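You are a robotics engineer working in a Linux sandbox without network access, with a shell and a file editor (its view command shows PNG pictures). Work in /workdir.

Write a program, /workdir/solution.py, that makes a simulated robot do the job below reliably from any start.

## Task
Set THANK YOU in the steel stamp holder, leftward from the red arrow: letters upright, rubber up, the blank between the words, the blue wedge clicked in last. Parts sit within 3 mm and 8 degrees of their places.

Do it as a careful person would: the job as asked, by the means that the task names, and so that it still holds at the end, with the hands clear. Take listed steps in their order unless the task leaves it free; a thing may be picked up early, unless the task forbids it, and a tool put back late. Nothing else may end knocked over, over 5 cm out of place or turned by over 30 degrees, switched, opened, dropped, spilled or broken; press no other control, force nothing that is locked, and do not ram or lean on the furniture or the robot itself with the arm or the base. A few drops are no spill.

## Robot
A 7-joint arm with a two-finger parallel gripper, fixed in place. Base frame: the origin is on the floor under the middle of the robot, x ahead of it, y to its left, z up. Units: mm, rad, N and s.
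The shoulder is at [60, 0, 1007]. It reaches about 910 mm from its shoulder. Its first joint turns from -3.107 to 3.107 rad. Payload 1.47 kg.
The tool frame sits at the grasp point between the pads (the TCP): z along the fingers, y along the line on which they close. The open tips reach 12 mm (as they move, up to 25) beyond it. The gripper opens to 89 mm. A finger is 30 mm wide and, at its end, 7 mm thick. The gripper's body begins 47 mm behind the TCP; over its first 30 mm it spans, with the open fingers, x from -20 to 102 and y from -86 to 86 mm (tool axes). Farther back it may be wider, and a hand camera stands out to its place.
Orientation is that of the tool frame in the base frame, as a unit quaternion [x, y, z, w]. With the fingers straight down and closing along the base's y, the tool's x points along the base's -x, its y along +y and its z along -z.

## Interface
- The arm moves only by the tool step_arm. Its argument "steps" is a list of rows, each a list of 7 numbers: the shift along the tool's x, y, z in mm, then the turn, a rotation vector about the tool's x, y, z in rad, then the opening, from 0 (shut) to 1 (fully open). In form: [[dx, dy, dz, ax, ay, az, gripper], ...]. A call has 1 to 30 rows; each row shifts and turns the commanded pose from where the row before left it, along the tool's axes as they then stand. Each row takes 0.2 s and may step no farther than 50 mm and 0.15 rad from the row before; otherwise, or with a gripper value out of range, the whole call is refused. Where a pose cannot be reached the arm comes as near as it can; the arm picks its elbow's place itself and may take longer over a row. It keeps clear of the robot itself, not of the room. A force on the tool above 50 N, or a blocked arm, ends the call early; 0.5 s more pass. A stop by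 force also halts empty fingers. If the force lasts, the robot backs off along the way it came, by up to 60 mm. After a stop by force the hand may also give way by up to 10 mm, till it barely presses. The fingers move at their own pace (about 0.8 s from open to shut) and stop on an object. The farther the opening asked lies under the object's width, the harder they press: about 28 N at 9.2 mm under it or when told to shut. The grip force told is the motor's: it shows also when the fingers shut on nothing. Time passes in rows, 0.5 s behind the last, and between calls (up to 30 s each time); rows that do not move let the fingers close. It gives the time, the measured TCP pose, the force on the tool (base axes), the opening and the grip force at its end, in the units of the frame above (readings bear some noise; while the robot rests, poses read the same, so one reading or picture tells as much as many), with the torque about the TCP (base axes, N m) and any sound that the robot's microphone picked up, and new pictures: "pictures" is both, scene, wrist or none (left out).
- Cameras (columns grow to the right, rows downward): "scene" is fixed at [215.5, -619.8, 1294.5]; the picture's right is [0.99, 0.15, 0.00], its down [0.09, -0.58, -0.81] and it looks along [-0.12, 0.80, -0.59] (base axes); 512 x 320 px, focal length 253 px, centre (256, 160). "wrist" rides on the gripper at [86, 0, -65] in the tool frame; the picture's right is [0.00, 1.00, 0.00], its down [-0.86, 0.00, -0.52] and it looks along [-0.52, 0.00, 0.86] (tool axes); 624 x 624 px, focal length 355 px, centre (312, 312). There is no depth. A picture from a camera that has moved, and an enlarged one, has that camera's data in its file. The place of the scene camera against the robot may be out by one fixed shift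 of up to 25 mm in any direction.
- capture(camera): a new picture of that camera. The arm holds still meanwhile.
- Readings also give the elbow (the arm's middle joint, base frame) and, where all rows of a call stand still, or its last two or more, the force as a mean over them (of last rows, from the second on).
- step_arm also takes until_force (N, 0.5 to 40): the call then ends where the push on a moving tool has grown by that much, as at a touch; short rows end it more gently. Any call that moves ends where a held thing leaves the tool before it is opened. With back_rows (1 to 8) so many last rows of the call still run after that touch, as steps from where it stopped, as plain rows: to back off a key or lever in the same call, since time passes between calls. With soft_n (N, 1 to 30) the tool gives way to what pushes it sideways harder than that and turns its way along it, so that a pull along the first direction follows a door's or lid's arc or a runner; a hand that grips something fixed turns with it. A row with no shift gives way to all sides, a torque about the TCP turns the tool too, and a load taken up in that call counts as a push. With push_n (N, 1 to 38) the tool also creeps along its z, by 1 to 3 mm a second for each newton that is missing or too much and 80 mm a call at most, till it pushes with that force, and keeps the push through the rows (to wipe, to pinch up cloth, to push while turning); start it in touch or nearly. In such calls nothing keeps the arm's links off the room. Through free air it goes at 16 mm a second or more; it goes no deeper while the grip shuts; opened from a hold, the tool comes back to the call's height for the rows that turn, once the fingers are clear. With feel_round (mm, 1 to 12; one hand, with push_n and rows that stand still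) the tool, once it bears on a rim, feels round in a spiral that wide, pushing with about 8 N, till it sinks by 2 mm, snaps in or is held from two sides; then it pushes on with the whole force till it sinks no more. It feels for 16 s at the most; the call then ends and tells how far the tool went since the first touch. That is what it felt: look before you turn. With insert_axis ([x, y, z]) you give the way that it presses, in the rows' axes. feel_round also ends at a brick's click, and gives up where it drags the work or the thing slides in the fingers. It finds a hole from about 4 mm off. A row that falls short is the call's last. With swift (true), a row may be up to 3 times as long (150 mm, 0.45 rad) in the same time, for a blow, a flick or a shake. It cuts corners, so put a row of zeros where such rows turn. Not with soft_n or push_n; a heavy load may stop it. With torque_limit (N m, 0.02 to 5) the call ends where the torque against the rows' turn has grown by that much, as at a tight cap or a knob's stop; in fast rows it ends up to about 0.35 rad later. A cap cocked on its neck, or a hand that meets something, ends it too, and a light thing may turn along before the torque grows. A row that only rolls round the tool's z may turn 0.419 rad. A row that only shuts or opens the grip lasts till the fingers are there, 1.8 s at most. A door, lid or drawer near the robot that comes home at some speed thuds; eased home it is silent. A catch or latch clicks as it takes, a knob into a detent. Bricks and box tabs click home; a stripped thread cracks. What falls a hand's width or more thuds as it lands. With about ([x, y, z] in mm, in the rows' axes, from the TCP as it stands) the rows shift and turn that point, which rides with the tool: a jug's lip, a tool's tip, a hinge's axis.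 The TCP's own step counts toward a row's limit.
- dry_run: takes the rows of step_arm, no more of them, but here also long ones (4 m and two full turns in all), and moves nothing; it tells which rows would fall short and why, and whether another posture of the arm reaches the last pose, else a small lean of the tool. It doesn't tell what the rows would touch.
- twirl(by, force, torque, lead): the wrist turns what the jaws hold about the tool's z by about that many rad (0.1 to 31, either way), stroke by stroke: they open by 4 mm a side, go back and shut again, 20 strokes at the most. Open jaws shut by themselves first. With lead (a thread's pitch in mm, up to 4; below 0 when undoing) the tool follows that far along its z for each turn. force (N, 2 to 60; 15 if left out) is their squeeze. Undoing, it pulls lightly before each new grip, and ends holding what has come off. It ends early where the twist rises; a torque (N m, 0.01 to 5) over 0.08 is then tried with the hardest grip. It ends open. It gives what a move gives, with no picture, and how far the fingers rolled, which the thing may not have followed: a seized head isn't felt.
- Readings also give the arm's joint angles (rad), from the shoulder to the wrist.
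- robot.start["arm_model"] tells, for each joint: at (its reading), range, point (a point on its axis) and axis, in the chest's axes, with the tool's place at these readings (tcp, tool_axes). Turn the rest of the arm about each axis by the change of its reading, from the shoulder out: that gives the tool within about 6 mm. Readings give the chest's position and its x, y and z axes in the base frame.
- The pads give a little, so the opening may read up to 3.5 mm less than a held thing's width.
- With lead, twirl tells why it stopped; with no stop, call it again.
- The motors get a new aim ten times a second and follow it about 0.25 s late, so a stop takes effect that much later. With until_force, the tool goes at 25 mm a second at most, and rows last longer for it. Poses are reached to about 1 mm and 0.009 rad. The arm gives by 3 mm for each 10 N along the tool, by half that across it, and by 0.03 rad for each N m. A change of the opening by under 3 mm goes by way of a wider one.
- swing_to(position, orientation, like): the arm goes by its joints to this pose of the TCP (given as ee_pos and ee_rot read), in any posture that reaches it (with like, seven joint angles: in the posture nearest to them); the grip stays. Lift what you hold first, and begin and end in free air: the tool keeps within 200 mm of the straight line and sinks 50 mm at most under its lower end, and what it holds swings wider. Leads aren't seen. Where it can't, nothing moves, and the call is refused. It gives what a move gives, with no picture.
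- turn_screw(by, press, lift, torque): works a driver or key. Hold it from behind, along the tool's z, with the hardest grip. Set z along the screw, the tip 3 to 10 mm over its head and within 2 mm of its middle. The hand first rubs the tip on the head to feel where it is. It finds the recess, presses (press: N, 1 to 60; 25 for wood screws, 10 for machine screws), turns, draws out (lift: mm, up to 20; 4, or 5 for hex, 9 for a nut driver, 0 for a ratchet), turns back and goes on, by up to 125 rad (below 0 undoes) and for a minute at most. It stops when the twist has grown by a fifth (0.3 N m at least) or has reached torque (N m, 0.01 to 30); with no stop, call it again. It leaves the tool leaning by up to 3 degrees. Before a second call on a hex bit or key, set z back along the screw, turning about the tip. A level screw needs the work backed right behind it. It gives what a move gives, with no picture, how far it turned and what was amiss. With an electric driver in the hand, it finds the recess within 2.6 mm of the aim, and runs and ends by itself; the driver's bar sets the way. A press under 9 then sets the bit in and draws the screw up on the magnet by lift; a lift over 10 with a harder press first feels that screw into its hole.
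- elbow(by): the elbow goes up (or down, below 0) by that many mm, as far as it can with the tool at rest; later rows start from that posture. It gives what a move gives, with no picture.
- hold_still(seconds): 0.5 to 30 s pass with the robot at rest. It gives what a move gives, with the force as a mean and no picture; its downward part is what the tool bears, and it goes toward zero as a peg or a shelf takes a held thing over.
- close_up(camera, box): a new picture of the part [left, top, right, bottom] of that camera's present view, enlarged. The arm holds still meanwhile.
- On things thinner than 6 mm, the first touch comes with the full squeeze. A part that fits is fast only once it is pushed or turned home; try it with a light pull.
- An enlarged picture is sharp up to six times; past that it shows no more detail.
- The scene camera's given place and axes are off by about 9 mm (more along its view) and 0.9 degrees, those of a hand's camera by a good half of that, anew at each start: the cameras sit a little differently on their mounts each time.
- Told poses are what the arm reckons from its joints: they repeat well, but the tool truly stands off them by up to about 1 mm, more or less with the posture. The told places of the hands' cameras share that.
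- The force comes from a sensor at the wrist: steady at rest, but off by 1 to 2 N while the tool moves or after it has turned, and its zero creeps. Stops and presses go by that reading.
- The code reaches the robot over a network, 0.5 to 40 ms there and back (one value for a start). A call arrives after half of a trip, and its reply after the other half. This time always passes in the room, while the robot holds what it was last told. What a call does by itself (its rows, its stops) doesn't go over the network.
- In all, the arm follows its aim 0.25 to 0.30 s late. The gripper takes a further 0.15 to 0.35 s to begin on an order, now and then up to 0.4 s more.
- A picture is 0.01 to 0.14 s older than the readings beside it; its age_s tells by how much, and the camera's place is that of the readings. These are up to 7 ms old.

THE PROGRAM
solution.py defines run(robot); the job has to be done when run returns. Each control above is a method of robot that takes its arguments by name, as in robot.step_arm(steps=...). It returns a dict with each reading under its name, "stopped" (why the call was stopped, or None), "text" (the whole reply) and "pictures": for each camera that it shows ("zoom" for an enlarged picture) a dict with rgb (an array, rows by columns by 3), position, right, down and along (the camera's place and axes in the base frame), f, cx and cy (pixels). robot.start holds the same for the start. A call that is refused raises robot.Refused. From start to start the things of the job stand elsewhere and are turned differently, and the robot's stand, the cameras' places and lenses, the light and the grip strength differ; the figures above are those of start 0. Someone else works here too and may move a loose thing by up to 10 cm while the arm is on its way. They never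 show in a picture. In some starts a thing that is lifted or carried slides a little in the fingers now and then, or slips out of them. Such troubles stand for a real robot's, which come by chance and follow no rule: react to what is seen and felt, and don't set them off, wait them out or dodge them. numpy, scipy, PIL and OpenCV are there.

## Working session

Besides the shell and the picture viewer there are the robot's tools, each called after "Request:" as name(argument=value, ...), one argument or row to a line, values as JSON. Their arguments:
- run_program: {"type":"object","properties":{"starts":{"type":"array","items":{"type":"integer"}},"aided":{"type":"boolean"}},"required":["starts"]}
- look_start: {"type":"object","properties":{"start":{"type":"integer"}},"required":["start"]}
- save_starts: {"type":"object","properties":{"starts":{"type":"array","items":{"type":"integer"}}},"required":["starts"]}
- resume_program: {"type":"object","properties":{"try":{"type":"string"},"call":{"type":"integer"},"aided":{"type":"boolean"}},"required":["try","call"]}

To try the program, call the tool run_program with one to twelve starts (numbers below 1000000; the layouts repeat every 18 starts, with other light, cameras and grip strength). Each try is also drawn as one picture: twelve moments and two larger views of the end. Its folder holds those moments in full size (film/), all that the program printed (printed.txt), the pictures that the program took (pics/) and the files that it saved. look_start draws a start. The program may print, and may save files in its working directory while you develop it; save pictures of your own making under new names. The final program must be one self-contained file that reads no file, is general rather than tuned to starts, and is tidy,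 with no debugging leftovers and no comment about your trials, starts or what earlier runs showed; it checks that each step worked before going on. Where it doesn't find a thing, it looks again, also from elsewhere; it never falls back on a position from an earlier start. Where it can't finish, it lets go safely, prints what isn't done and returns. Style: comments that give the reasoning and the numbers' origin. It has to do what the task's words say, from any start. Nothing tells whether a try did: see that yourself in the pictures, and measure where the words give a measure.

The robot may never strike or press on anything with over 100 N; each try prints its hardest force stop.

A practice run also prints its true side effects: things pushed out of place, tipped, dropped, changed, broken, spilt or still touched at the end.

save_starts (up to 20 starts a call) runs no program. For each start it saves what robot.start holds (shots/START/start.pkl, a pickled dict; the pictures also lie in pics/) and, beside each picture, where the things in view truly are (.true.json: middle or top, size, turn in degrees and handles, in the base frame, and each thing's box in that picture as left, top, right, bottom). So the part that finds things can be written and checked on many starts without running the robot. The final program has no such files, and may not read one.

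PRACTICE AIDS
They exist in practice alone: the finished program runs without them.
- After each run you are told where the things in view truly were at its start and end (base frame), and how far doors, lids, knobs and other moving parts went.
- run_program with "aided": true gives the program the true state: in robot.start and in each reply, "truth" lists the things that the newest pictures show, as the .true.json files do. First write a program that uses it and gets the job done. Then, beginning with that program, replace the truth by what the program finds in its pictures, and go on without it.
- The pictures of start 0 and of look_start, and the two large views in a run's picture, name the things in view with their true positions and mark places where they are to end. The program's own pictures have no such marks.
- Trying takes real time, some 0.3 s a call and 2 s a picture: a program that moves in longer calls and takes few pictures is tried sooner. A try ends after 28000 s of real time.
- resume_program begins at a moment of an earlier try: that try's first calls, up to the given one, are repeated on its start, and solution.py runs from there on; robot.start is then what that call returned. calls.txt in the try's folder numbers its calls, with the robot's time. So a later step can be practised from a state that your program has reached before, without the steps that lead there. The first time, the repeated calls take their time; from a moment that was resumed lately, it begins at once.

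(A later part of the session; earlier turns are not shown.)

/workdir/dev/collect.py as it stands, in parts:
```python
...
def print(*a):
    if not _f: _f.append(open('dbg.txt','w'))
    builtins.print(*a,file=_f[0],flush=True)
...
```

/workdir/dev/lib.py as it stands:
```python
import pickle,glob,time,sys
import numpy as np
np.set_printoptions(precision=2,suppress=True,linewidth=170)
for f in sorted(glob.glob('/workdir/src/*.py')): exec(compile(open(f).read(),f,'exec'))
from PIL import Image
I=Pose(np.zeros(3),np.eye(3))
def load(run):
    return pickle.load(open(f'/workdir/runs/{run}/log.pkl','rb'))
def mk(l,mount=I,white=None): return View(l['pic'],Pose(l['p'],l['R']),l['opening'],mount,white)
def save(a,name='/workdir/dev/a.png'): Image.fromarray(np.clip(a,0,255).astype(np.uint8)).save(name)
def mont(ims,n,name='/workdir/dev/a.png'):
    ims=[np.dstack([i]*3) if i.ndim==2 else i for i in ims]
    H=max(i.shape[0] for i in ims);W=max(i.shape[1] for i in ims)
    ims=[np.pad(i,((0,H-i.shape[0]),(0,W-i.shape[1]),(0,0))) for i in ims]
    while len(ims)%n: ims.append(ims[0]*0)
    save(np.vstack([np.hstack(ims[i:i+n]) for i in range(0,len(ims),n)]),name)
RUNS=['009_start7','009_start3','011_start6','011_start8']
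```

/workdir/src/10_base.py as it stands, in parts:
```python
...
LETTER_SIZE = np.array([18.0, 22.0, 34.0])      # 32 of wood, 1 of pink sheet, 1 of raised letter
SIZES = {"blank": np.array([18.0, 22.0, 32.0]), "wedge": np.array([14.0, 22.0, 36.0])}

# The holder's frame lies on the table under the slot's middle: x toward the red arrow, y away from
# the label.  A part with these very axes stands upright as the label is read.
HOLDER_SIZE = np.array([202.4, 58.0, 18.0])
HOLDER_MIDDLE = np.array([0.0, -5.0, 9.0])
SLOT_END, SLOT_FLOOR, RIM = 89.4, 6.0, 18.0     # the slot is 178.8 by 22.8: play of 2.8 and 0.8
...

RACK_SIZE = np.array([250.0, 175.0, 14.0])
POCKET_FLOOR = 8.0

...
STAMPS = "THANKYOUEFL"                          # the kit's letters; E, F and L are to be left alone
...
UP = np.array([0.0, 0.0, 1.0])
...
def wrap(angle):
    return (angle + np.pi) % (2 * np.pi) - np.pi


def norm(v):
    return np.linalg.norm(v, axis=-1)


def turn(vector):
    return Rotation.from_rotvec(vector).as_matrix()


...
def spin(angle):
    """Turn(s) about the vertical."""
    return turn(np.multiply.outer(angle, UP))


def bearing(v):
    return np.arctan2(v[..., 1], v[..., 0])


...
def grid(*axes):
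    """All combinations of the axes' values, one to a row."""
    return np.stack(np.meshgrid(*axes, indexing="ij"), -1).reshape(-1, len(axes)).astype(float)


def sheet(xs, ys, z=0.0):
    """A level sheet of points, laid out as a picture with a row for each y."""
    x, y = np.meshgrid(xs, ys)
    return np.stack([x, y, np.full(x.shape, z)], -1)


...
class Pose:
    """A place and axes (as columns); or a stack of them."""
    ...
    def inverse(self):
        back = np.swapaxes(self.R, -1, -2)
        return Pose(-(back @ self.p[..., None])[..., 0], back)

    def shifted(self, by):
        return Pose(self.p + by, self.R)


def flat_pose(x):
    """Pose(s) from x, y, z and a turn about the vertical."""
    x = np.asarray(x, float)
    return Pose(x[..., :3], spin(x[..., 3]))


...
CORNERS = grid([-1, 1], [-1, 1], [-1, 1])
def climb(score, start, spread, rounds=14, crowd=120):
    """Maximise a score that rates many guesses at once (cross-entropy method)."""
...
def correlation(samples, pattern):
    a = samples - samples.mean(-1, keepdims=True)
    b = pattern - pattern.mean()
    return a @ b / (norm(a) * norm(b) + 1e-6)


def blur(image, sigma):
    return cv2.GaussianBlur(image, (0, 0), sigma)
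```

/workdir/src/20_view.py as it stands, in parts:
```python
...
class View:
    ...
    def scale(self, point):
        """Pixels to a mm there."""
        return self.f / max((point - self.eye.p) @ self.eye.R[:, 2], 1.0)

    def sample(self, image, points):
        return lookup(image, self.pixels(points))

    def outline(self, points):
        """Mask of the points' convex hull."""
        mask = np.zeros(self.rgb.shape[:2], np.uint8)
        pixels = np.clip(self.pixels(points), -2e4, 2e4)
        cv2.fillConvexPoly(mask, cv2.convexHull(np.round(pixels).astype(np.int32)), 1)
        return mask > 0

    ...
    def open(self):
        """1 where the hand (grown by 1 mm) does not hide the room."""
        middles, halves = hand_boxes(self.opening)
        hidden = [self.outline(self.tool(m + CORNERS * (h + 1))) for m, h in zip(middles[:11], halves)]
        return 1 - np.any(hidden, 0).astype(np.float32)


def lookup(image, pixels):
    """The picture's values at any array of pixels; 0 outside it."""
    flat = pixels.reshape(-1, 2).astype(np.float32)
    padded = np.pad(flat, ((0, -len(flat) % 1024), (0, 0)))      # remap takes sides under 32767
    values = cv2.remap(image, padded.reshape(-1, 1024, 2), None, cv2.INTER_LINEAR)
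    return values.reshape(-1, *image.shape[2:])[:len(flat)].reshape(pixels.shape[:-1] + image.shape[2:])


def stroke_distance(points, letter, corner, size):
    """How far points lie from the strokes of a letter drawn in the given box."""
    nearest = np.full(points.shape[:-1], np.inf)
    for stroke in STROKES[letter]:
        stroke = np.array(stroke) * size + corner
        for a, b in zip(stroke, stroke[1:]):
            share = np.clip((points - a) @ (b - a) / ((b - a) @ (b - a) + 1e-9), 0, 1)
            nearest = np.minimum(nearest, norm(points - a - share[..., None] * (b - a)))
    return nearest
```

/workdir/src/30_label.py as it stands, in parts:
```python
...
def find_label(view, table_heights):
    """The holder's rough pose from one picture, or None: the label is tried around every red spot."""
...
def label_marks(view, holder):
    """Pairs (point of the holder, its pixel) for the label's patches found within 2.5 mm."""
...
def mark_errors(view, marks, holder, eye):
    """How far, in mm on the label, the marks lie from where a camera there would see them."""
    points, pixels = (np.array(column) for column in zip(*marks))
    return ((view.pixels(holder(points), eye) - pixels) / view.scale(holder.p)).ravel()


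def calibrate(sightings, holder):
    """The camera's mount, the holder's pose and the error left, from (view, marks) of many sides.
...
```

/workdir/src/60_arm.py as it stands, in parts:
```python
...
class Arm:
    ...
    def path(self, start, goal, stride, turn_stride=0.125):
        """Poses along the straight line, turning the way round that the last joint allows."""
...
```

View /workdir/dev/a.png

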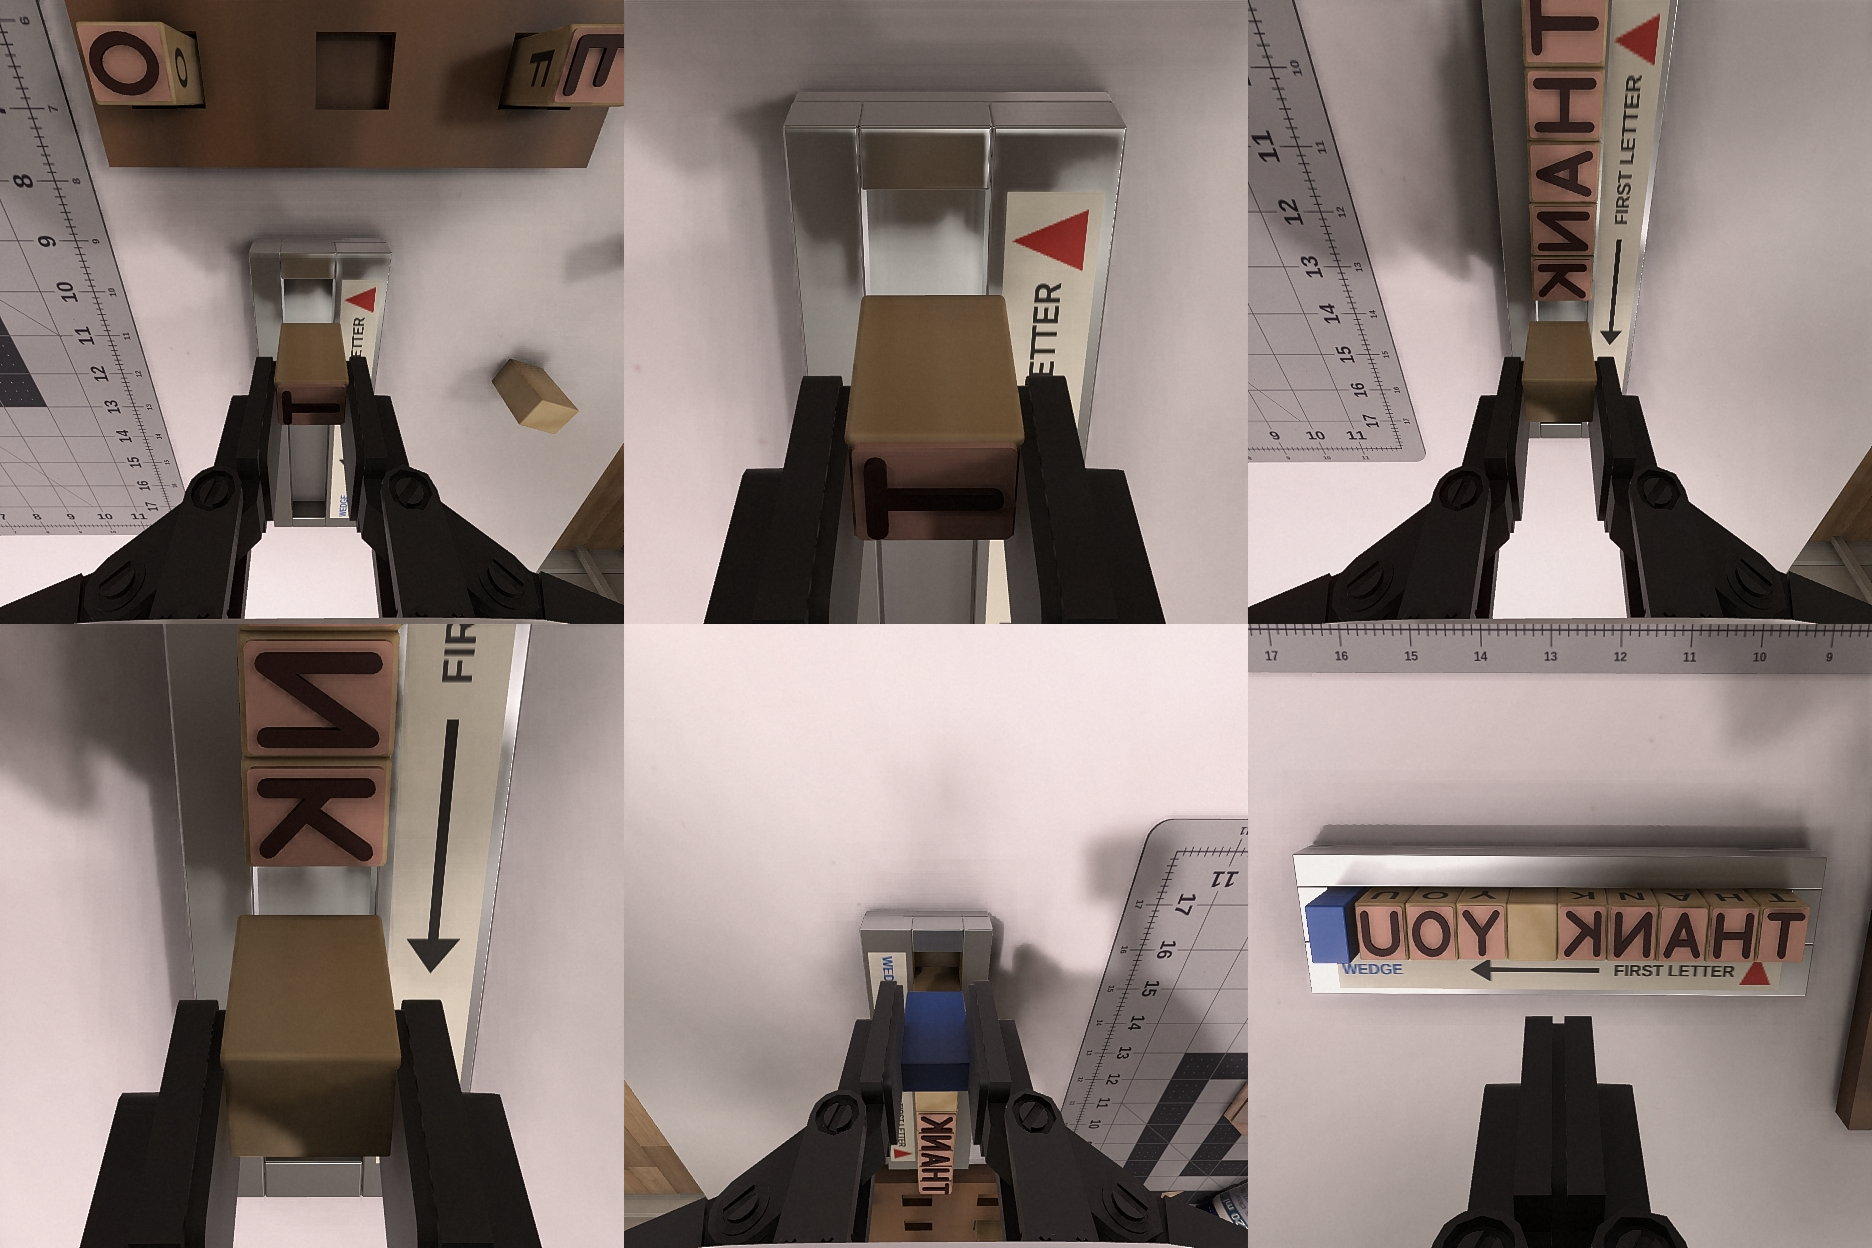

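```bash
cd /workdir && cat >> dev/lib.py <<'EOF'
import os
def setup(run):
    d=load(run); f=f'/tmp/cal_{run}.pkl'
    if not os.path.exists(f):
        S=[]
        for l in d['log']:
            if l['tag']=='calib':
                v=mk(l); r=find_label(v,760+np.arange(-30,31,6.))
                if r: S.append((v,label_marks(v,r))); holder=r
        mount,holder,err=calibrate(S,holder)
        ring=holder(grid(np.arange(-100,101,5),[-55,-45,35,45],[0]))
        c=np.vstack([v.sample(v.rgb,ring) for v,m in S]); c=c[c.min(1)>20]
        white=np.median(c/c[:,1:2],0)
        pickle.dump((mount.p,mount.R,holder.p,holder.R,white),open(f,'wb'))
    a,b,c,e,white=pickle.load(open(f,'rb'))
    return d,Pose(a,b),Pose(c,e),white
def short(n): return n.split()[1].upper() if n.startswith('letter') and 'block' in n else 'blank' if 'blank' in n else 'wedge' if 'wedge' in n else None
EOF
cat > dev/t4.py <<'EOF'
exec(open('/workdir/dev/lib.py').read())
ims=[]
for run,idx in zip(RUNS,(0,0,0,0)):
    d,mount,holder,white=setup(run); print(run,white)
    L=[l for l in d['log'] if isinstance(l['tag'],tuple)]
    lying=[t for n,t in d['truth'].items() if short(n) and t['tilt']>0][0]
    L.sort(key=lambda l:norm(l['tag'][1]-lying['centre']))
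    v=mk(L[1],mount); s=np.log(blur(v.rgb,1.2)/white+6)
    a=s[...,0]-s[...,1]; b=s[...,1]-s[...,2]
    H=np.histogram2d(b.ravel(),a.ravel(),156,[[-.3,.8],[-.3,.8]])[0]
    H=cv2.resize(np.log1p(H)*40,(624,624),interpolation=0)
    for g in np.arange(-.2,.8,.1):
        k=int((g+.3)/1.1*624); H[k,::4]=255 if abs(g)<.01 else 120; H[::4,k]=255 if abs(g)<.01 else 120
    ims+=[cv2.resize(x,(468,468),interpolation=cv2.INTER_AREA) for x in (v.rgb,60+a*350,60+b*350,H)]
mont(ims,4)
EOF
python3 dev/t4.py
```

```text
009_start7 [1.16 1.   0.92]
009_start3 [1.12 1.   0.97]
011_start6 [1.15 1.   0.98]
011_start8 [1.11 1.   1.01]
```

View /workdir/dev/a.png

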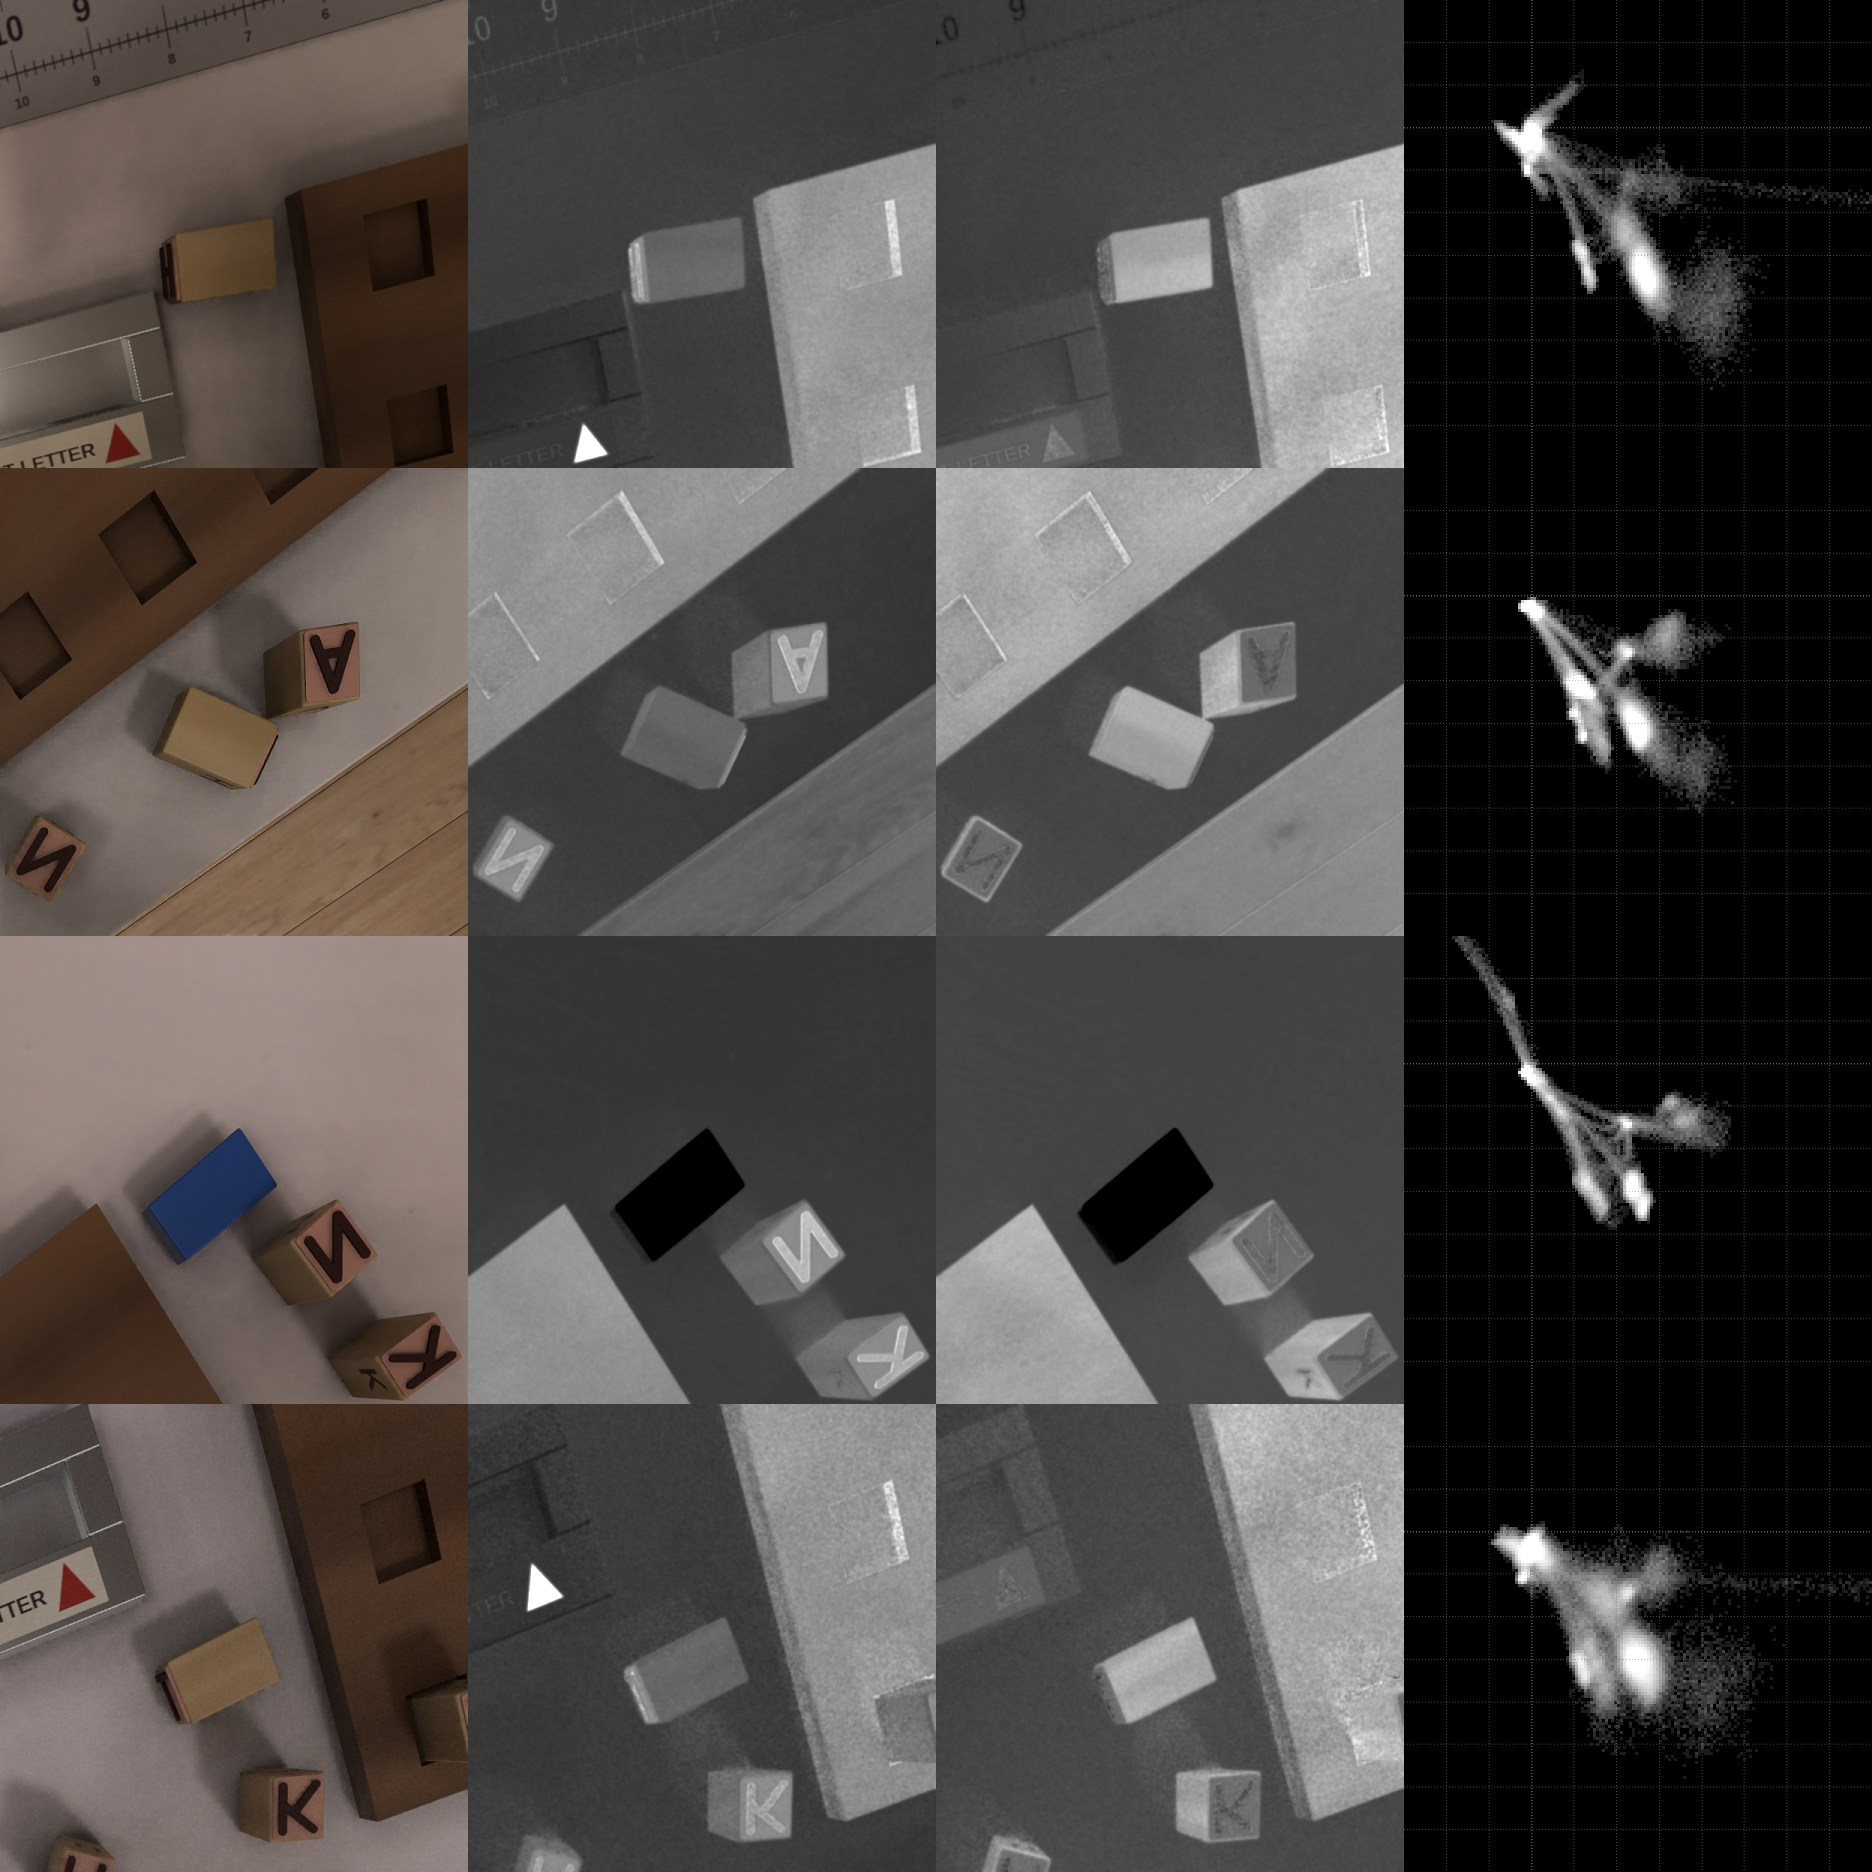

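```bash
cd /workdir && python3 - <<'EOF'
import re
s=open('src/20_view.py').read()
s=s.replace('''        return 1 - np.any(hidden, 0).astype(np.float32)
''','''        return 1 - np.any(hidden, 0).astype(np.float32)

    @cached_property
    def tint(self):
        """Log of red to green and of green to blue: free of exposure and shade, 0 on the table."""
        light = np.log(blur(self.rgb, 1.2) / self.white + 4).astype(np.float32)
        tint = light[..., :2] - light[..., 1:]
        table = (norm(tint) < 0.08) & (self.rgb[..., 1] > 70)   # the lamps' mix changes along it
        return tint - np.median(tint[table], 0) if table.mean() > 0.05 else tint

    @cached_property
    def colours(self):
        """How surely, 0 to 1, each pixel shows a material.

        Measured tints: wood (0.13, 0.28), rack (0.25, 0.28), rubber (0.22 to 0.33, 0.1), red arrow
        (1, 0.15), wedge (-0.5, -0.6).  The borders lie halfway between them.
        """
        a, b = self.tint[..., 0], self.tint[..., 1]
        yellowish, reddish = ramp(b - 1.5 * a, -0.03, 0.03), ramp(a - 1.4 * b, -0.03, 0.03)
        return {"plain": ramp(norm(self.tint), 0.13, 0.08),
                "wood": ramp(b, 0.11, 0.19) * yellowish,
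                "rack": ramp(a, 0.13, 0.2) * (1 - yellowish) * (1 - reddish),
                "rubber": ramp(a, 0.08, 0.16) * ramp(a, 0.7, 0.55) * reddish,
                "blue": ramp(a + b, -0.25, -0.55)}


def ramp(x, zero, one):
    return np.clip((x - zero) / (one - zero), 0, 1)
''')
open('src/20_view.py','w').write(s)
s=open('src/10_base.py').read()
s=s.replace('''    b = pattern - pattern.mean()
    return a @ b / (norm(a) * norm(b) + 1e-6)''','''    b = pattern - pattern.mean(-1, keepdims=True)
    return (a / (norm(a)[..., None] + 1e-6)) @ (b / norm(b)[..., None]).T''')
open('src/10_base.py','w').write(s)
EOF
cat > src/40_parts.py <<'EOF'
# ---------------------------------------------------------------------------------- the parts
@dataclass(frozen=True, eq=False)
class Thing:
    """A box on the table.  A wooden part that does not show its letter is named "block"."""
    name: str
    pose: Pose

    @property
    def size(self):
        return SIZES.get(self.name, LETTER_SIZE)

    def corners(self, grown=0.0):
        return self.pose(CORNERS * (self.size / 2 + grown))

    def gap(self, points):
        """How far the points lie outside the box, seen from above; below 0 inside it."""
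        flat = np.array(points, float)
        flat[..., 2] = self.pose.p[2]
        beyond = abs(self.pose.inverse(flat)) - self.size / 2
        return np.delete(beyond, abs(self.pose.R[2]).argmax(), -1).max(-1)

    def twins(self):
        """Its poses that look the same."""
        signs = [(1, 1, 1)]
        if self.name in ("H", "N", "O", "block", "blank", "wedge"):
            signs += [(-1, -1, 1)]
        if self.name in ("blank", "wedge"):
            signs += [(1, -1, -1), (-1, 1, -1)]
        return [Pose(self.pose.p, self.pose.R * sign) for sign in signs]


FACE_POINTS = grid(np.linspace(-7.5, 7.5, 16), np.linspace(-9.5, 9.5, 20), [16.5])
RESTS = [np.eye(3), turn([0, np.pi / 2, 0]), turn([np.pi / 2, 0, 0])]      # standing, and lying two ways


@lru_cache(None)
def rubber_patterns():
    """Each stamp's brightness at FACE_POINTS: dark strokes, 2.8 wide, mirrored in 10.4 by 14.4."""
    return np.array([np.tanh(stroke_distance(FACE_POINTS[:, :2], letter, (5.2, -7.2), (-10.4, 14.4)) - 1.4)
                     for letter in STAMPS])


def face_judge(view, letter=None):
    """A function that rates poses by how well the rubber face matches this letter, or each one."""
    image = blur(view.rgb[..., 0], 2.0)
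    patterns = rubber_patterns()[STAMPS.index(letter)] if letter else rubber_patterns()
    return lambda poses: correlation(view.sample(image, poses(FACE_POINTS)), patterns)


NORMALS = np.vstack([np.eye(3), -np.eye(3)])
SIDE_POINTS = np.array([n + np.roll(grid([0], *[np.linspace(-0.8, 0.8, 5)] * 2), i, 1)
                        for i, n in enumerate(NORMALS)])
EDGE_SIDES = np.array([(i, j) for i, j in itertools.combinations(range(6), 2) if j != i + 3])
EDGE_POINTS = np.array([a + b + np.outer(np.linspace(-0.85, 0.85, 8), np.cross(a, b))
                        for a, b in NORMALS[EDGE_SIDES]])


class BoxJudge:
    """Rates poses of a plain box by the colour that it covers and by the edges along its outline."""

    def __init__(self, view, colour, size, near, others=(), cover=-np.inf):
        self.view, self.half, self.cover, self.scale = view, size / 2, cover, view.scale(near)
        self.seen = view.open.copy()
        for other in others:
            self.seen[view.outline(other.corners(0.3))] = 0
        own = view.colours[colour]
        foreign = 1 - own - (view.colours["rubber"] if colour == "wood" else 0)
        self.vote = blur((own - foreign) * self.seen, 1.2 * self.scale)
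        shade = np.log(blur(view.rgb[..., 1], 0.35 * self.scale) + 6)
        self.look = np.dstack([shade, 2 * blur(view.tint, 0.35 * self.scale)])

    def facing(self, poses):
        """For each side, the cosine of the angle at which the camera sees it."""
        rays = poses.inverse(self.view.eye.p[None]) - NORMALS * self.half
        return np.maximum((rays * NORMALS).sum(-1) / norm(rays), 0)

    def area(self, poses):
        """The area in view that has the colour, less that which has not; and the whole of it."""
        points = poses((SIDE_POINTS * self.half).reshape(-1, 3))
        sides = self.facing(poses) * np.tile(4 * self.half.prod() / self.half, 2)
        weights = np.repeat(sides / 25, 25, 1) * (points[..., 2] > self.cover)
        pixels = self.view.pixels(points)
        return (weights * lookup(self.vote, pixels)).sum(1), (weights * lookup(self.seen, pixels)).sum(1)

    def edges(self, poses):
        """The share of the edges in view along which the picture has a step."""
        points = poses((EDGE_POINTS * self.half).reshape(-1, 3)).reshape(-1, *EDGE_POINTS.shape)
        pixels = self.view.pixels(points)
        along = pixels[:, :, -1] - pixels[:, :, 0]
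        across = (along[..., ::-1] * [1, -1] * (0.5 * self.scale / (norm(along) + 1e-6))[..., None])[:, :, None]
        seen = lookup(self.seen, pixels) * (points[..., 2] > self.cover)
        steps = (lookup(self.look, pixels + across) - lookup(self.look, pixels - across)) * seen[..., None]
        step = norm(steps.sum(2)) / (seen.sum(2) + 0.5)
        weights = norm(along) * seen.mean(2) * (self.facing(poses)[:, EDGE_SIDES].max(-1) > 0)
        return (weights * step / (step + 0.12)).sum(1) / (weights.sum(1) + 1e-6)

    def __call__(self, poses):
        return self.area(poses)[0] / 600 + self.edges(poses)

    def agrees(self, pose):
        """True boxes fill over 0.75 of their area and show 0.55 of their edges; flat scraps do not."""
        good, whole = self.area(pose[None])
        return good[0] > 0.6 * whole[0] > 90 and self.edges(pose[None])[0] > 0.42


def settle(judges, pose, shifts, turns, axes=np.eye(3)):
    """The best pose near this one, and its rating; it may shift along and turn about the axes.

    Two pictures may disagree by the arm's error of about 1 mm, at a small cost.
    """
    spread = np.r_[shifts, turns, [0.4 * (len(judges) - 1)] * 2, 0]
    free = np.diag(spread)[spread > 0]

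    def poses(x, side=0):
        return Pose(pose.p + x[..., :3] @ axes.T + side * x[..., 6:], turn(x[..., 3:6] @ axes.T) @ pose.R)

    def score(guesses):
        x = guesses @ free
        ratings = [judge(poses(x, side)) for judge, side in zip(judges, (1, -1))]
        return np.mean(ratings, 0) - 0.02 * norm(x[:, 6:]) ** 2

    best, rating = climb(score, np.zeros(len(free)), np.ones(len(free)), rounds=3 * len(free), crowd=96)
    return poses(best @ free), rating


def flat_guesses(centre, axes, offsets, yaws):
    x = grid(offsets, offsets, [0], yaws)
    return Pose(centre + x[:, :3], spin(x[:, 3]) @ axes)


def read_letter(views, spot, supports):
    """The letter that stands within 3 mm of the spot on one of these levels, or None."""
    found = []
    for floor, _ in supports:
        guesses = flat_guesses(np.r_[spot[:2], floor + LETTER_SIZE[2] / 2], np.eye(3),
                               np.arange(-3, 3.1, 1.0), np.radians(np.arange(0, 360, 10)))
        ratings = np.mean([face_judge(view)(guesses) for view in views], 0)
        found += [(ratings[:, i].max(), letter, guesses[ratings[:, i].argmax()]) for i, letter in enumerate(STAMPS)]
    fits = [(*settle([face_judge(view, letter) for view in views], guess, [0.7, 0.7, 0], [0, 0, 0.07]), letter)
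            for _, letter, guess in sorted(found, key=lambda f: -f[0])[:3]]
    pose, rating, letter = max(fits, key=lambda fit: fit[1])
    DEBUG("letter", spot, [(f[2], round(f[1], 3)) for f in fits])
    return Thing(letter, pose) if rating > 0.85 else None


def fit_box(views, spot, supports, name, others):
    """The wooden ("blank") or blue ("wedge") box that rests within 9 mm of the spot, or None."""
    size, fits = SIZES[name], []
    for floor, cover in supports:
        judges = [BoxJudge(view, COLOURS[name], size, spot, others, cover) for view in views]
        for rest in RESTS:
            guesses = flat_guesses(np.r_[spot[:2], floor + abs(rest[2]) @ size / 2], rest,
                                   np.arange(-9, 9.1, 2.25), np.radians(np.arange(0, 180, 10)))
            ratings = sum(judge.area(guesses)[0] for judge in judges)
            guess = guesses[ratings.argmax()]
            # A standing box is nearly square from above, so the quarter turn is tried as well.
            for quarter in (0, np.pi / 2) if rest is RESTS[0] else (0,):
                fits.append((*settle(judges, Pose(guess.p, spin(quarter) @ guess.R), [1.2, 1.2, 0], [0, 0, 0.15]), judges))
    pose, _, judges = max(fits, key=lambda fit: fit[1])
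    DEBUG(name, spot, [round(f[1], 2) for f in fits], [np.r_[j.area(pose[None])[0] / j.area(pose[None])[1], j.edges(pose[None])] for j in judges])
    return Thing(name, pose) if all(judge.agrees(pose) for judge in judges) else None


def peaks(values, points, least):
    """The points of a 1 mm sheet where the values, over about a part's width, peak; best first."""
    soft = blur(values.astype(np.float32), 4.5)
    tops = (soft >= cv2.dilate(soft, np.ones((13, 13)))) & (soft > least)
    return points[tops][np.argsort(-soft[tops])]


def find_parts(views, centre, radius, supports):
    """All parts around the centre in a pair of close-ups; `supports` gives the levels at a place."""
    span = np.arange(-radius - 15, radius + 15.1)
    ground = sheet(centre[0] + span, centre[1] + span, centre[2])

    def spots(images, heights, least):
        solid = [np.min([view.sample(image, ground + z * UP) for view, image in zip(views, images)], 0) for z in heights]
        return [p for p in peaks(np.max(solid, 0), ground, least) if norm(p - centre) < radius and supports(p)]

    parts = []
    for spot in spots([view.colours["rubber"] for view in views], (34, 41, 48), 0.5):
        if all(part.gap(spot) > 2 for part in parts):
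            parts += filter(None, [read_letter(views, spot, supports(spot))])
    for name in ("wedge", "blank"):
        images = [view.colours[COLOURS[name]].copy() for view in views]
        for (view, image), part in itertools.product(zip(views, images), parts):
            image[view.outline(part.corners(0.5))] = 0
        for spot in spots(images, (12, 25, 38), 0.6)[:6]:
            if all(part.gap(spot) > 3 for part in parts):
                parts += filter(None, [fit_box(views, spot, supports(spot), name, parts)])
    return parts


EOF
python3 - <<'EOF'
s=open('/workdir/src/10_base.py').read()
s=s.replace('''SIZES = {"blank": np.array([18.0, 22.0, 32.0]), "wedge": np.array([14.0, 22.0, 36.0])}
''','''SIZES = {"blank": np.array([18.0, 22.0, 32.0]), "wedge": np.array([14.0, 22.0, 36.0]),
         "holder": np.array([202.4, 58.0, 18.0]), "rack": np.array([250.0, 175.0, 14.0])}
COLOURS = {"blank": "wood", "wedge": "blue"}
''').replace('''HOLDER_SIZE = np.array([202.4, 58.0, 18.0])
''','').replace('''RACK_SIZE = np.array([250.0, 175.0, 14.0])
''','')
open('/workdir/src/10_base.py','w').write(s)
EOF
cat >> dev/lib.py <<'EOF'
def DEBUG(*a): print('    ',*a)
def draw(v,things,im=None):
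    im=np.ascontiguousarray(v.rgb.astype(np.uint8)) if im is None else im
    for t in things:
        px=v.pixels(t.corners())
        for i,j in itertools.combinations(range(8),2):
            if (CORNERS[i]!=CORNERS[j]).sum()==1: cv2.line(im,tuple((px[i]*16).astype(int)),tuple((px[j]*16).astype(int)),(0,255,0) if CORNERS[i,2]+CORNERS[j,2]==2 else (0,255,255),1,cv2.LINE_AA,4)
        cv2.putText(im,t.name,tuple(px.max(0).astype(int)),0,.5,(255,255,0))
    return im
EOF
cat > dev/t5.py <<'EOF'
exec(open('/workdir/dev/lib.py').read())
for run in sys.argv[1:]:
    d,mount,holder,white=setup(run); z=760.
    L=[l for l in d['log'] if isinstance(l['tag'],tuple)]
    T={short(n):t for n,t in d['truth'].items() if short(n)}
    r=d['truth']['letter stamp rack']; rack=Thing('rack',flat_pose([*r['centre'],np.radians(r['yaw'])]))
    H=Thing('holder',Pose(holder(HOLDER_MIDDLE),holder.R))
    def supports(p): return [(z+8.4,z+14),(z+14,z)] if rack.gap(p)<0 else [(z+6,z+18),(z+18,z)] if H.gap(p)<0 else [(z,z-1)]
    for a,b in zip(L[::2],L[1::2]):
        views=[mk(l,mount,white) for l in (a,b)]; c=np.r_[a['tag'][1][:2],z]; t0=time.time()
        P=find_parts(views,c,62,supports)
        for p in P:
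            t=min(T.items(),key=lambda t:norm(t[1]['centre']-p.pose.p))
            print(p.name,t[0],p.pose.p-t[1]['centre'],round(np.degrees(wrap(bearing(p.pose.R[:,0])-np.radians(t[1]['yaw']))),1),t[1]['tilt'])
        print('--',[n for n,t in T.items() if norm((t['centre']-c)[:2])<60],round(time.time()-t0,1))
EOF
python3 dev/t5.py 011_start6 011_start8
```

```text
     letter [691. -16. 760.] [('U', np.float64(0.97)), ('T', np.float64(0.685)), ('O', np.float64(0.657))]
     letter [658.  13. 760.] [('Y', np.float64(0.974)), ('A', np.float64(0.811)), ('T', np.float64(0.717))]
U U [-0.73  0.14  0.  ] -1.1 0
Y Y [-0.07 -0.09  0.  ] -1.0 0
-- ['Y', 'U'] 0.7
     letter [776.  57. 760.] [('K', np.float64(0.935)), ('A', np.float64(0.7)), ('Y', np.float64(0.721))]
     letter [803.  91. 760.] [('N', np.float64(0.932)), ('A', np.float64(0.669)), ('K', np.float64(0.601))]
K K [-0.03 -1.16  0.  ] -1.5 0
N N [-0.4  -1.72  0.  ] -0.9 0
-- ['N', 'K'] 0.5
     blank [580.  84. 760.] [np.float64(1.43), np.float64(1.06), np.float64(1.0), np.float64(1.07)] [array([0.73, 0.37]), array([0.73, 0.5 ])]
     blank [531.  63. 760.] [np.float64(0.65), np.float64(0.63), np.float64(0.74), np.float64(0.52)] [array([-0.05,  0.44]), array([0.48, 0.3 ])]
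     blank [553.  38. 760.] [np.float64(0.54), np.float64(0.55), np.float64(0.73), np.float64(0.62)] [array([0.15, 0.1 ]), array([0.55, 0.1 ])]
-- ['blank'] 1.4
     letter [802.  94. 760.] [('N', np.float64(0.521)), ('K', np.float64(0.407)), ('A', np.float64(0.442))]
     wedge [816. 129. 760.] [np.float64(1.03), np.float64(1.01), np.float64(1.84), np.float64(1.34)] [array([0.73, 0.42]), array([0.75, 0.53])]
-- ['N', 'wedge'] 0.7
     letter [668. 268. 760.] [('L', np.float64(0.765)), ('L', np.float64(0.712)), ('F', np.float64(0.538))]
-- ['L'] 0.4
     letter [498. 298. 760.] [('A', np.float64(0.936)), ('Y', np.float64(0.8)), ('T', np.float64(0.614))]
     letter [468. 250. 760.] [('T', np.float64(0.943)), ('Y', np.float64(0.701)), ('L', np.float64(0.779))]
     letter [472. 197. 760.] [('Y', np.float64(0.652)), ('H', np.float64(0.931)), ('A', np.float64(0.597))]
A A [ 0.36 -1.63  0.  ] -0.6 0
T T [ 0.4  -0.56  0.  ] -1.0 0
H H [-0.35 -0.45  0.  ] 179.4 0
-- ['T', 'H', 'A'] 0.8
     letter [407. 329. 760.] [('O', np.float64(0.929)), ('U', np.float64(0.605)), ('L', np.float64(0.402))]
O O [ 0.72 -0.9   0.  ] 179.4 0
-- ['O'] 0.3
     blank [753. -88. 760.] [np.float64(1.39), np.float64(1.03), np.float64(0.96), np.float64(0.96)] [array([0.75, 0.53]), array([0.77, 0.59])]
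blank blank [0.75 0.83 0.  ] 179.3 0
-- ['blank'] 0.4
     letter [751. -19. 760.] [('N', np.float64(0.976)), ('H', np.float64(0.807)), ('A', np.float64(0.761))]
N N [0.78 0.11 0.  ] 0.1 0
-- ['N'] 0.3
     letter [602.   3. 760.] [('A', np.float64(0.98)), ('Y', np.float64(0.839)), ('T', np.float64(0.657))]
A A [ 0.72 -0.36  0.  ] -0.4 0
-- ['A'] 0.3
     wedge [843.  44. 760.] [np.float64(1.12), np.float64(1.12), np.float64(0.46), np.float64(0.57)] [array([0.48, 0.71]), array([0.34, 0.73])]
-- ['wedge'] 0.4
     letter [600.   2. 760.] [('A', np.float64(0.981)), ('Y', np.float64(0.835)), ('T', np.float64(0.635))]
     letter [541.  32. 760.] [('U', np.float64(0.987)), ('O', np.float64(0.66)), ('L', np.float64(0.611))]
A A [ 0.42 -0.47  0.  ] -0.5 0
U U [0.36 0.3  0.  ] -0.1 0
-- ['A', 'U'] 0.5
     letter [734. 128. 760.] [('Y', np.float64(0.985)), ('A', np.float64(0.813)), ('Y', np.float64(0.918))]
Y Y [ 0.97  0.6  -0.6 ] -0.7 0
-- ['Y'] 0.4
     letter [668. 199. 760.] [('L', np.float64(0.983)), ('L', np.float64(0.736)), ('F', np.float64(0.606))]
     letter [634. 233. 760.] [('O', np.float64(0.98)), ('U', np.float64(0.668)), ('L', np.float64(0.405))]
L L [0.68 0.66 0.4 ] 0.1 0
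O O [0.96 0.65 0.4 ] 0.3 0
-- ['O', 'L'] 0.6
     letter [499. 183. 760.] [('K', np.float64(0.98)), ('Y', np.float64(0.712)), ('A', np.float64(0.684))]
     blank [530. 220. 760.] [np.float64(1.33), np.float64(1.16), np.float64(1.88), np.float64(1.54)] [array([0.85, 0.72]), array([0.86, 0.74])]
K K [-0.08  1.07  0.  ] -1.0 0
blank T [ 1.1  -0.54  0.  ] 0.3 90
-- ['T', 'K'] 0.7
     letter [448. 236. 760.] [('H', np.float64(0.98)), ('N', np.float64(0.8)), ('Y', np.float64(0.735))]
H H [0.62 0.17 0.  ] -179.8 0
-- ['H'] 0.3
```

```bash
cd /workdir && cat > dev/t6.py <<'EOF'
exec(open('/workdir/dev/lib.py').read())
d,mount,holder,white=setup('011_start6')
c=np.array(d['truth']['steel stamp holder']['centre'])
S=[]
for l in d['log']:
    if l['tag'] in('calib',):
        v=mk(l,mount); m=label_marks(v,holder); print(len(m),l['joints'])
        if len(m)>3: S.append((v,m))
def cal(S):
    def errors(x):
        return np.concatenate([mark_errors(v,m,flat_pose(x[:4]),v.told.shifted(s)@Pose(x[4:7],turn(x[7:10]))) for (v,m),s in zip(S,x[10:].reshape(-1,3))])
    x=least_squares(lambda x:np.r_[errors(x)/.06,x[4:7]/8,x[7:10]/.015,x[10:]/.3],np.r_[holder.p,bearing(holder.R[:,0]),np.zeros(6+3*len(S))],x_scale='jac').x
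    print(flat_pose(x[:4])(HOLDER_MIDDLE)-c,np.degrees(x[3]).round(2),x[4:7],x[7:10]*1000,errors(x).std().round(3),x[10:].std().round(2)); return x
print(cal(S)[10:].reshape(-1,3).T)
for i in range(len(S)): cal(S[:i]+S[i+1:])
d,mount,holder,white=setup('011_start8')
L=[l for l in d['log'] if isinstance(l['tag'],tuple)]
t=d['truth']['blue wedge']; print(t)
mont([draw(mk(l,mount),[Thing('wedge',flat_pose([*t['centre'],np.radians(t['yaw'])]))]) for l in L[6:8]],2)
EOF
python3 dev/t6.py
```

```text
9 [0.782, -0.007, -0.014, 2.204, 0.01, 0.494, -0.023]
9 [0.78, 0.471, -0.007, 1.363, 0.0, 1.307, -0.01]
7 [0.67, 0.426, 0.049, 1.616, -0.024, 1.1, -1.628]
9 [0.065, 0.663, 0.483, 1.339, 0.286, 1.396, -1.946]
9 [1.206, 0.328, 0.002, 1.82, -0.724, 1.152, 1.983]
8 [0.85, 0.424, -0.017, 1.621, 0.009, 1.096, 1.62]
9 [0.431, 0.449, 0.211, 1.491, 0.213, 1.269, 1.342]
[ 0.01  0.18 -2.65] -45.49 [-1.99  6.05 15.23] [5.09 3.44 4.63] 0.067 0.45
[[ 0.57  0.52 -0.   -0.35 -0.1  -0.31 -0.32]
 [-0.06  0.   -0.08 -0.58  0.33  0.17  0.22]
 [ 0.79  0.09  0.24 -1.09  0.76 -0.18 -0.57]]
[ 0.09  0.17 -2.36] -45.55 [-1.99  6.22 15.12] [5.25 2.92 5.47] 0.07 0.42
[ 0.09  0.25 -2.75] -45.06 [-2.22  5.95 15.36] [ 4.72  6.14 -3.21] 0.062 0.45
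[ 0.02  0.15 -2.57] -45.49 [-1.96  6.07 15.19] [5.2  3.4  4.73] 0.07 0.48
[ 0.04 -0.01 -2.98] -45.18 [-2.31  6.33 15.39] [6.9  6.81 0.41] 0.051 0.28
[-0.07  0.27 -2.91] -45.77 [-1.59  5.87 15.62] [4.94 0.68 8.78] 0.063 0.45
[-0.05  0.24 -2.64] -45.61 [-1.74  5.91 15.14] [4.68 1.69 6.86] 0.062 0.49
[-0.04  0.19 -2.55] -45.83 [-2.32  5.81 14.94] [ 3.9   3.18 10.63] 0.067 0.47
{'name': 'blue wedge', 'centre': [842.0, 45.0, 778.0], 'size': [14.0, 22.0, 36.0], 'yaw': 103.0, 'tilt': 0, 'foot_top_z': [760.0, 796.0]}
```

View /workdir/dev/a.png

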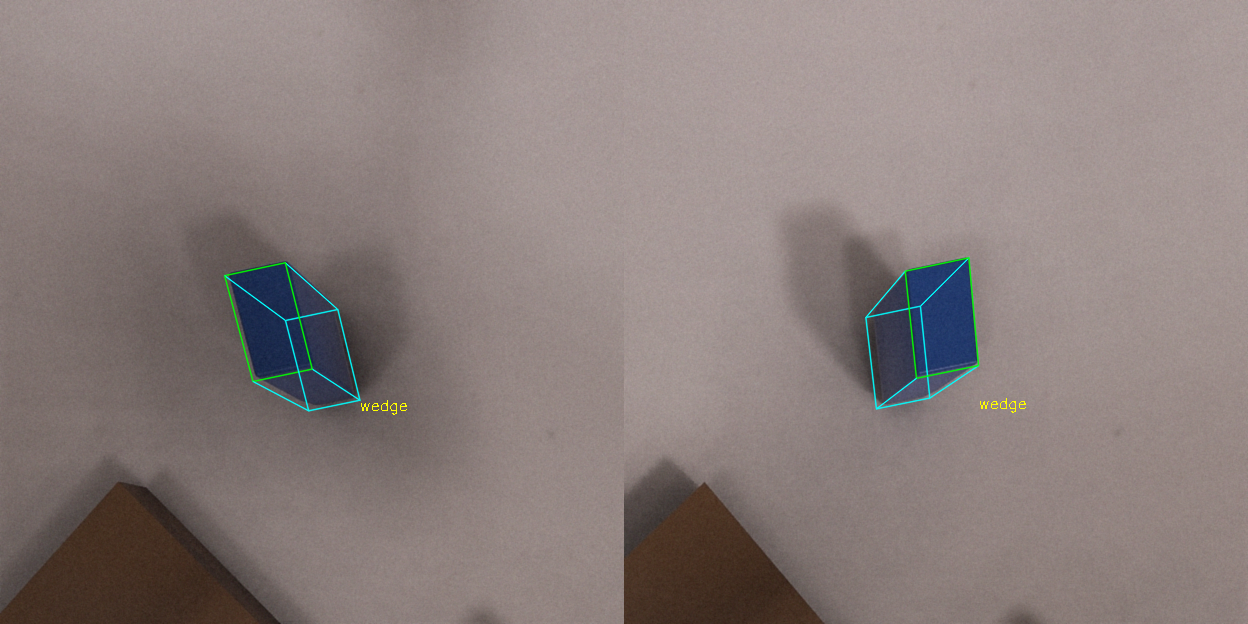

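```bash
cd /workdir && cat > dev/t7.py <<'EOF'
exec(open('/workdir/dev/lib.py').read())
for run in RUNS:
    d,mount,holder,white=setup(run); st=pickle.load(open(f'shots/{run[-1]}/start.pkl','rb')); M=st['arm_model']
    if run==RUNS[0]: print(M, st.keys())
    c=np.array(d['truth']['steel stamp holder']['centre'])
    def axes(q):
        T=Pose(np.array(st['chest position']),np.array(st['chest axes']).T); out=[]
        for j,a in zip(M['joints'],q):
            p,w=np.array(j['point'],float),np.array(j['axis'],float); out.append((T(p),T.R@w)); R=turn(w*(a-j['at'])); T=T@Pose(p-R@p,R)
        return np.array(out)
    S=[]
    for l in d['log']:
        if l['tag'] in('calib',):
            v=mk(l,mount); m=label_marks(v,holder)
            if len(m)>3: S.append((v,m,axes(l['joints'])))
    for sj,ss in ((1e-7,.3),(.002,.15),(.005,.1)):
        def eye(v,A,x,s):
            dq=x[10:17]; return Pose(v.told.p+s+dq@np.cross(A[:,1],v.told.p-A[:,0]),turn(dq@A[:,1])@v.told.R)@Pose(x[4:7],turn(x[7:10]))
        def errors(x):
            return np.concatenate([mark_errors(v,m,flat_pose(x[:4]),eye(v,A,x,s)) for (v,m,A),s in zip(S,x[17:].reshape(-1,3))])
        f=least_squares(lambda x:np.r_[errors(x)/.06,x[4:7]/8,x[7:10]/.015,x[10:17]/sj,x[17:]/ss],np.r_[holder.p,bearing(holder.R[:,0]),np.zeros(13+3*len(S))],x_scale='jac'); x=f.x
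        print(run,flat_pose(x[:4])(HOLDER_MIDDLE)-c,np.degrees(x[3]).round(2),x[4:7],x[7:10]*1000,x[10:17]*1000,errors(x).std().round(3),x[17:].std().round(2))
EOF
python3 dev/t7.py
```

```text
{'at': [1.1006, -0.49759, -0.011, 2.28464, -0.00593, 1.35595, -2.05059], 'range': [[-3.05433, 3.05433], [-2.02458, 2.05949], [-3.05433, 3.05433], [-0.05236, 3.15905], [-3.05433, 3.05433], [-1.65806, 3.10669], [-3.05433, 3.05433]], 'point': [[60.0, 0.0, 0.0], [60.0, 0.0, 0.0], [-3.4, -124.7, 257.5], [18.0, -83.8, 282.5], [180.2, 227.6, 284.7], [180.2, 227.6, 284.7], [215.2, 295.0, 187.7]], 'axis': [[0.0, 0.0, 1.0], [-0.8915, 0.4531, 0.0], [-0.2163, -0.4256, 0.8787], [-0.887, 0.4617, 0.0053], [0.4499, 0.8669, -0.2145], [-0.8876, 0.4606, -0.0006], [-0.0001, -0.0014, -1.0]], 'slides': [False, False, False, False, False, False, False], 'tcp': [215.2, 294.8, 37.9], 'tool_axes': [[-1.0, -0.0012, 0.0001], [-0.0012, 1.0, -0.0014], [-0.0001, -0.0014, -1.0]]} dict_keys(['stopped', 'text', 'time', 'ee_pos', 'ee_rot', 'wrist_force', 'ft_torque', 'grip_width', 'grip_force', 'joint angles', 'elbow', 'chest position', 'chest axes', 'pictures', 'arm_model'])Traceback (most recent call last):
  File "/workdir/dev/t7.py", line 15, in <module>
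    if len(m)>3: S.append((v,m,axes(l['joints'])))
                               ~~~~^^^^^^^^^^^^^
  File "/workdir/dev/t7.py", line 8, in axes
    for j,a in zip(M['joints'],q):
                   ~^^^^^^^^^^
KeyError: 'joints'
```

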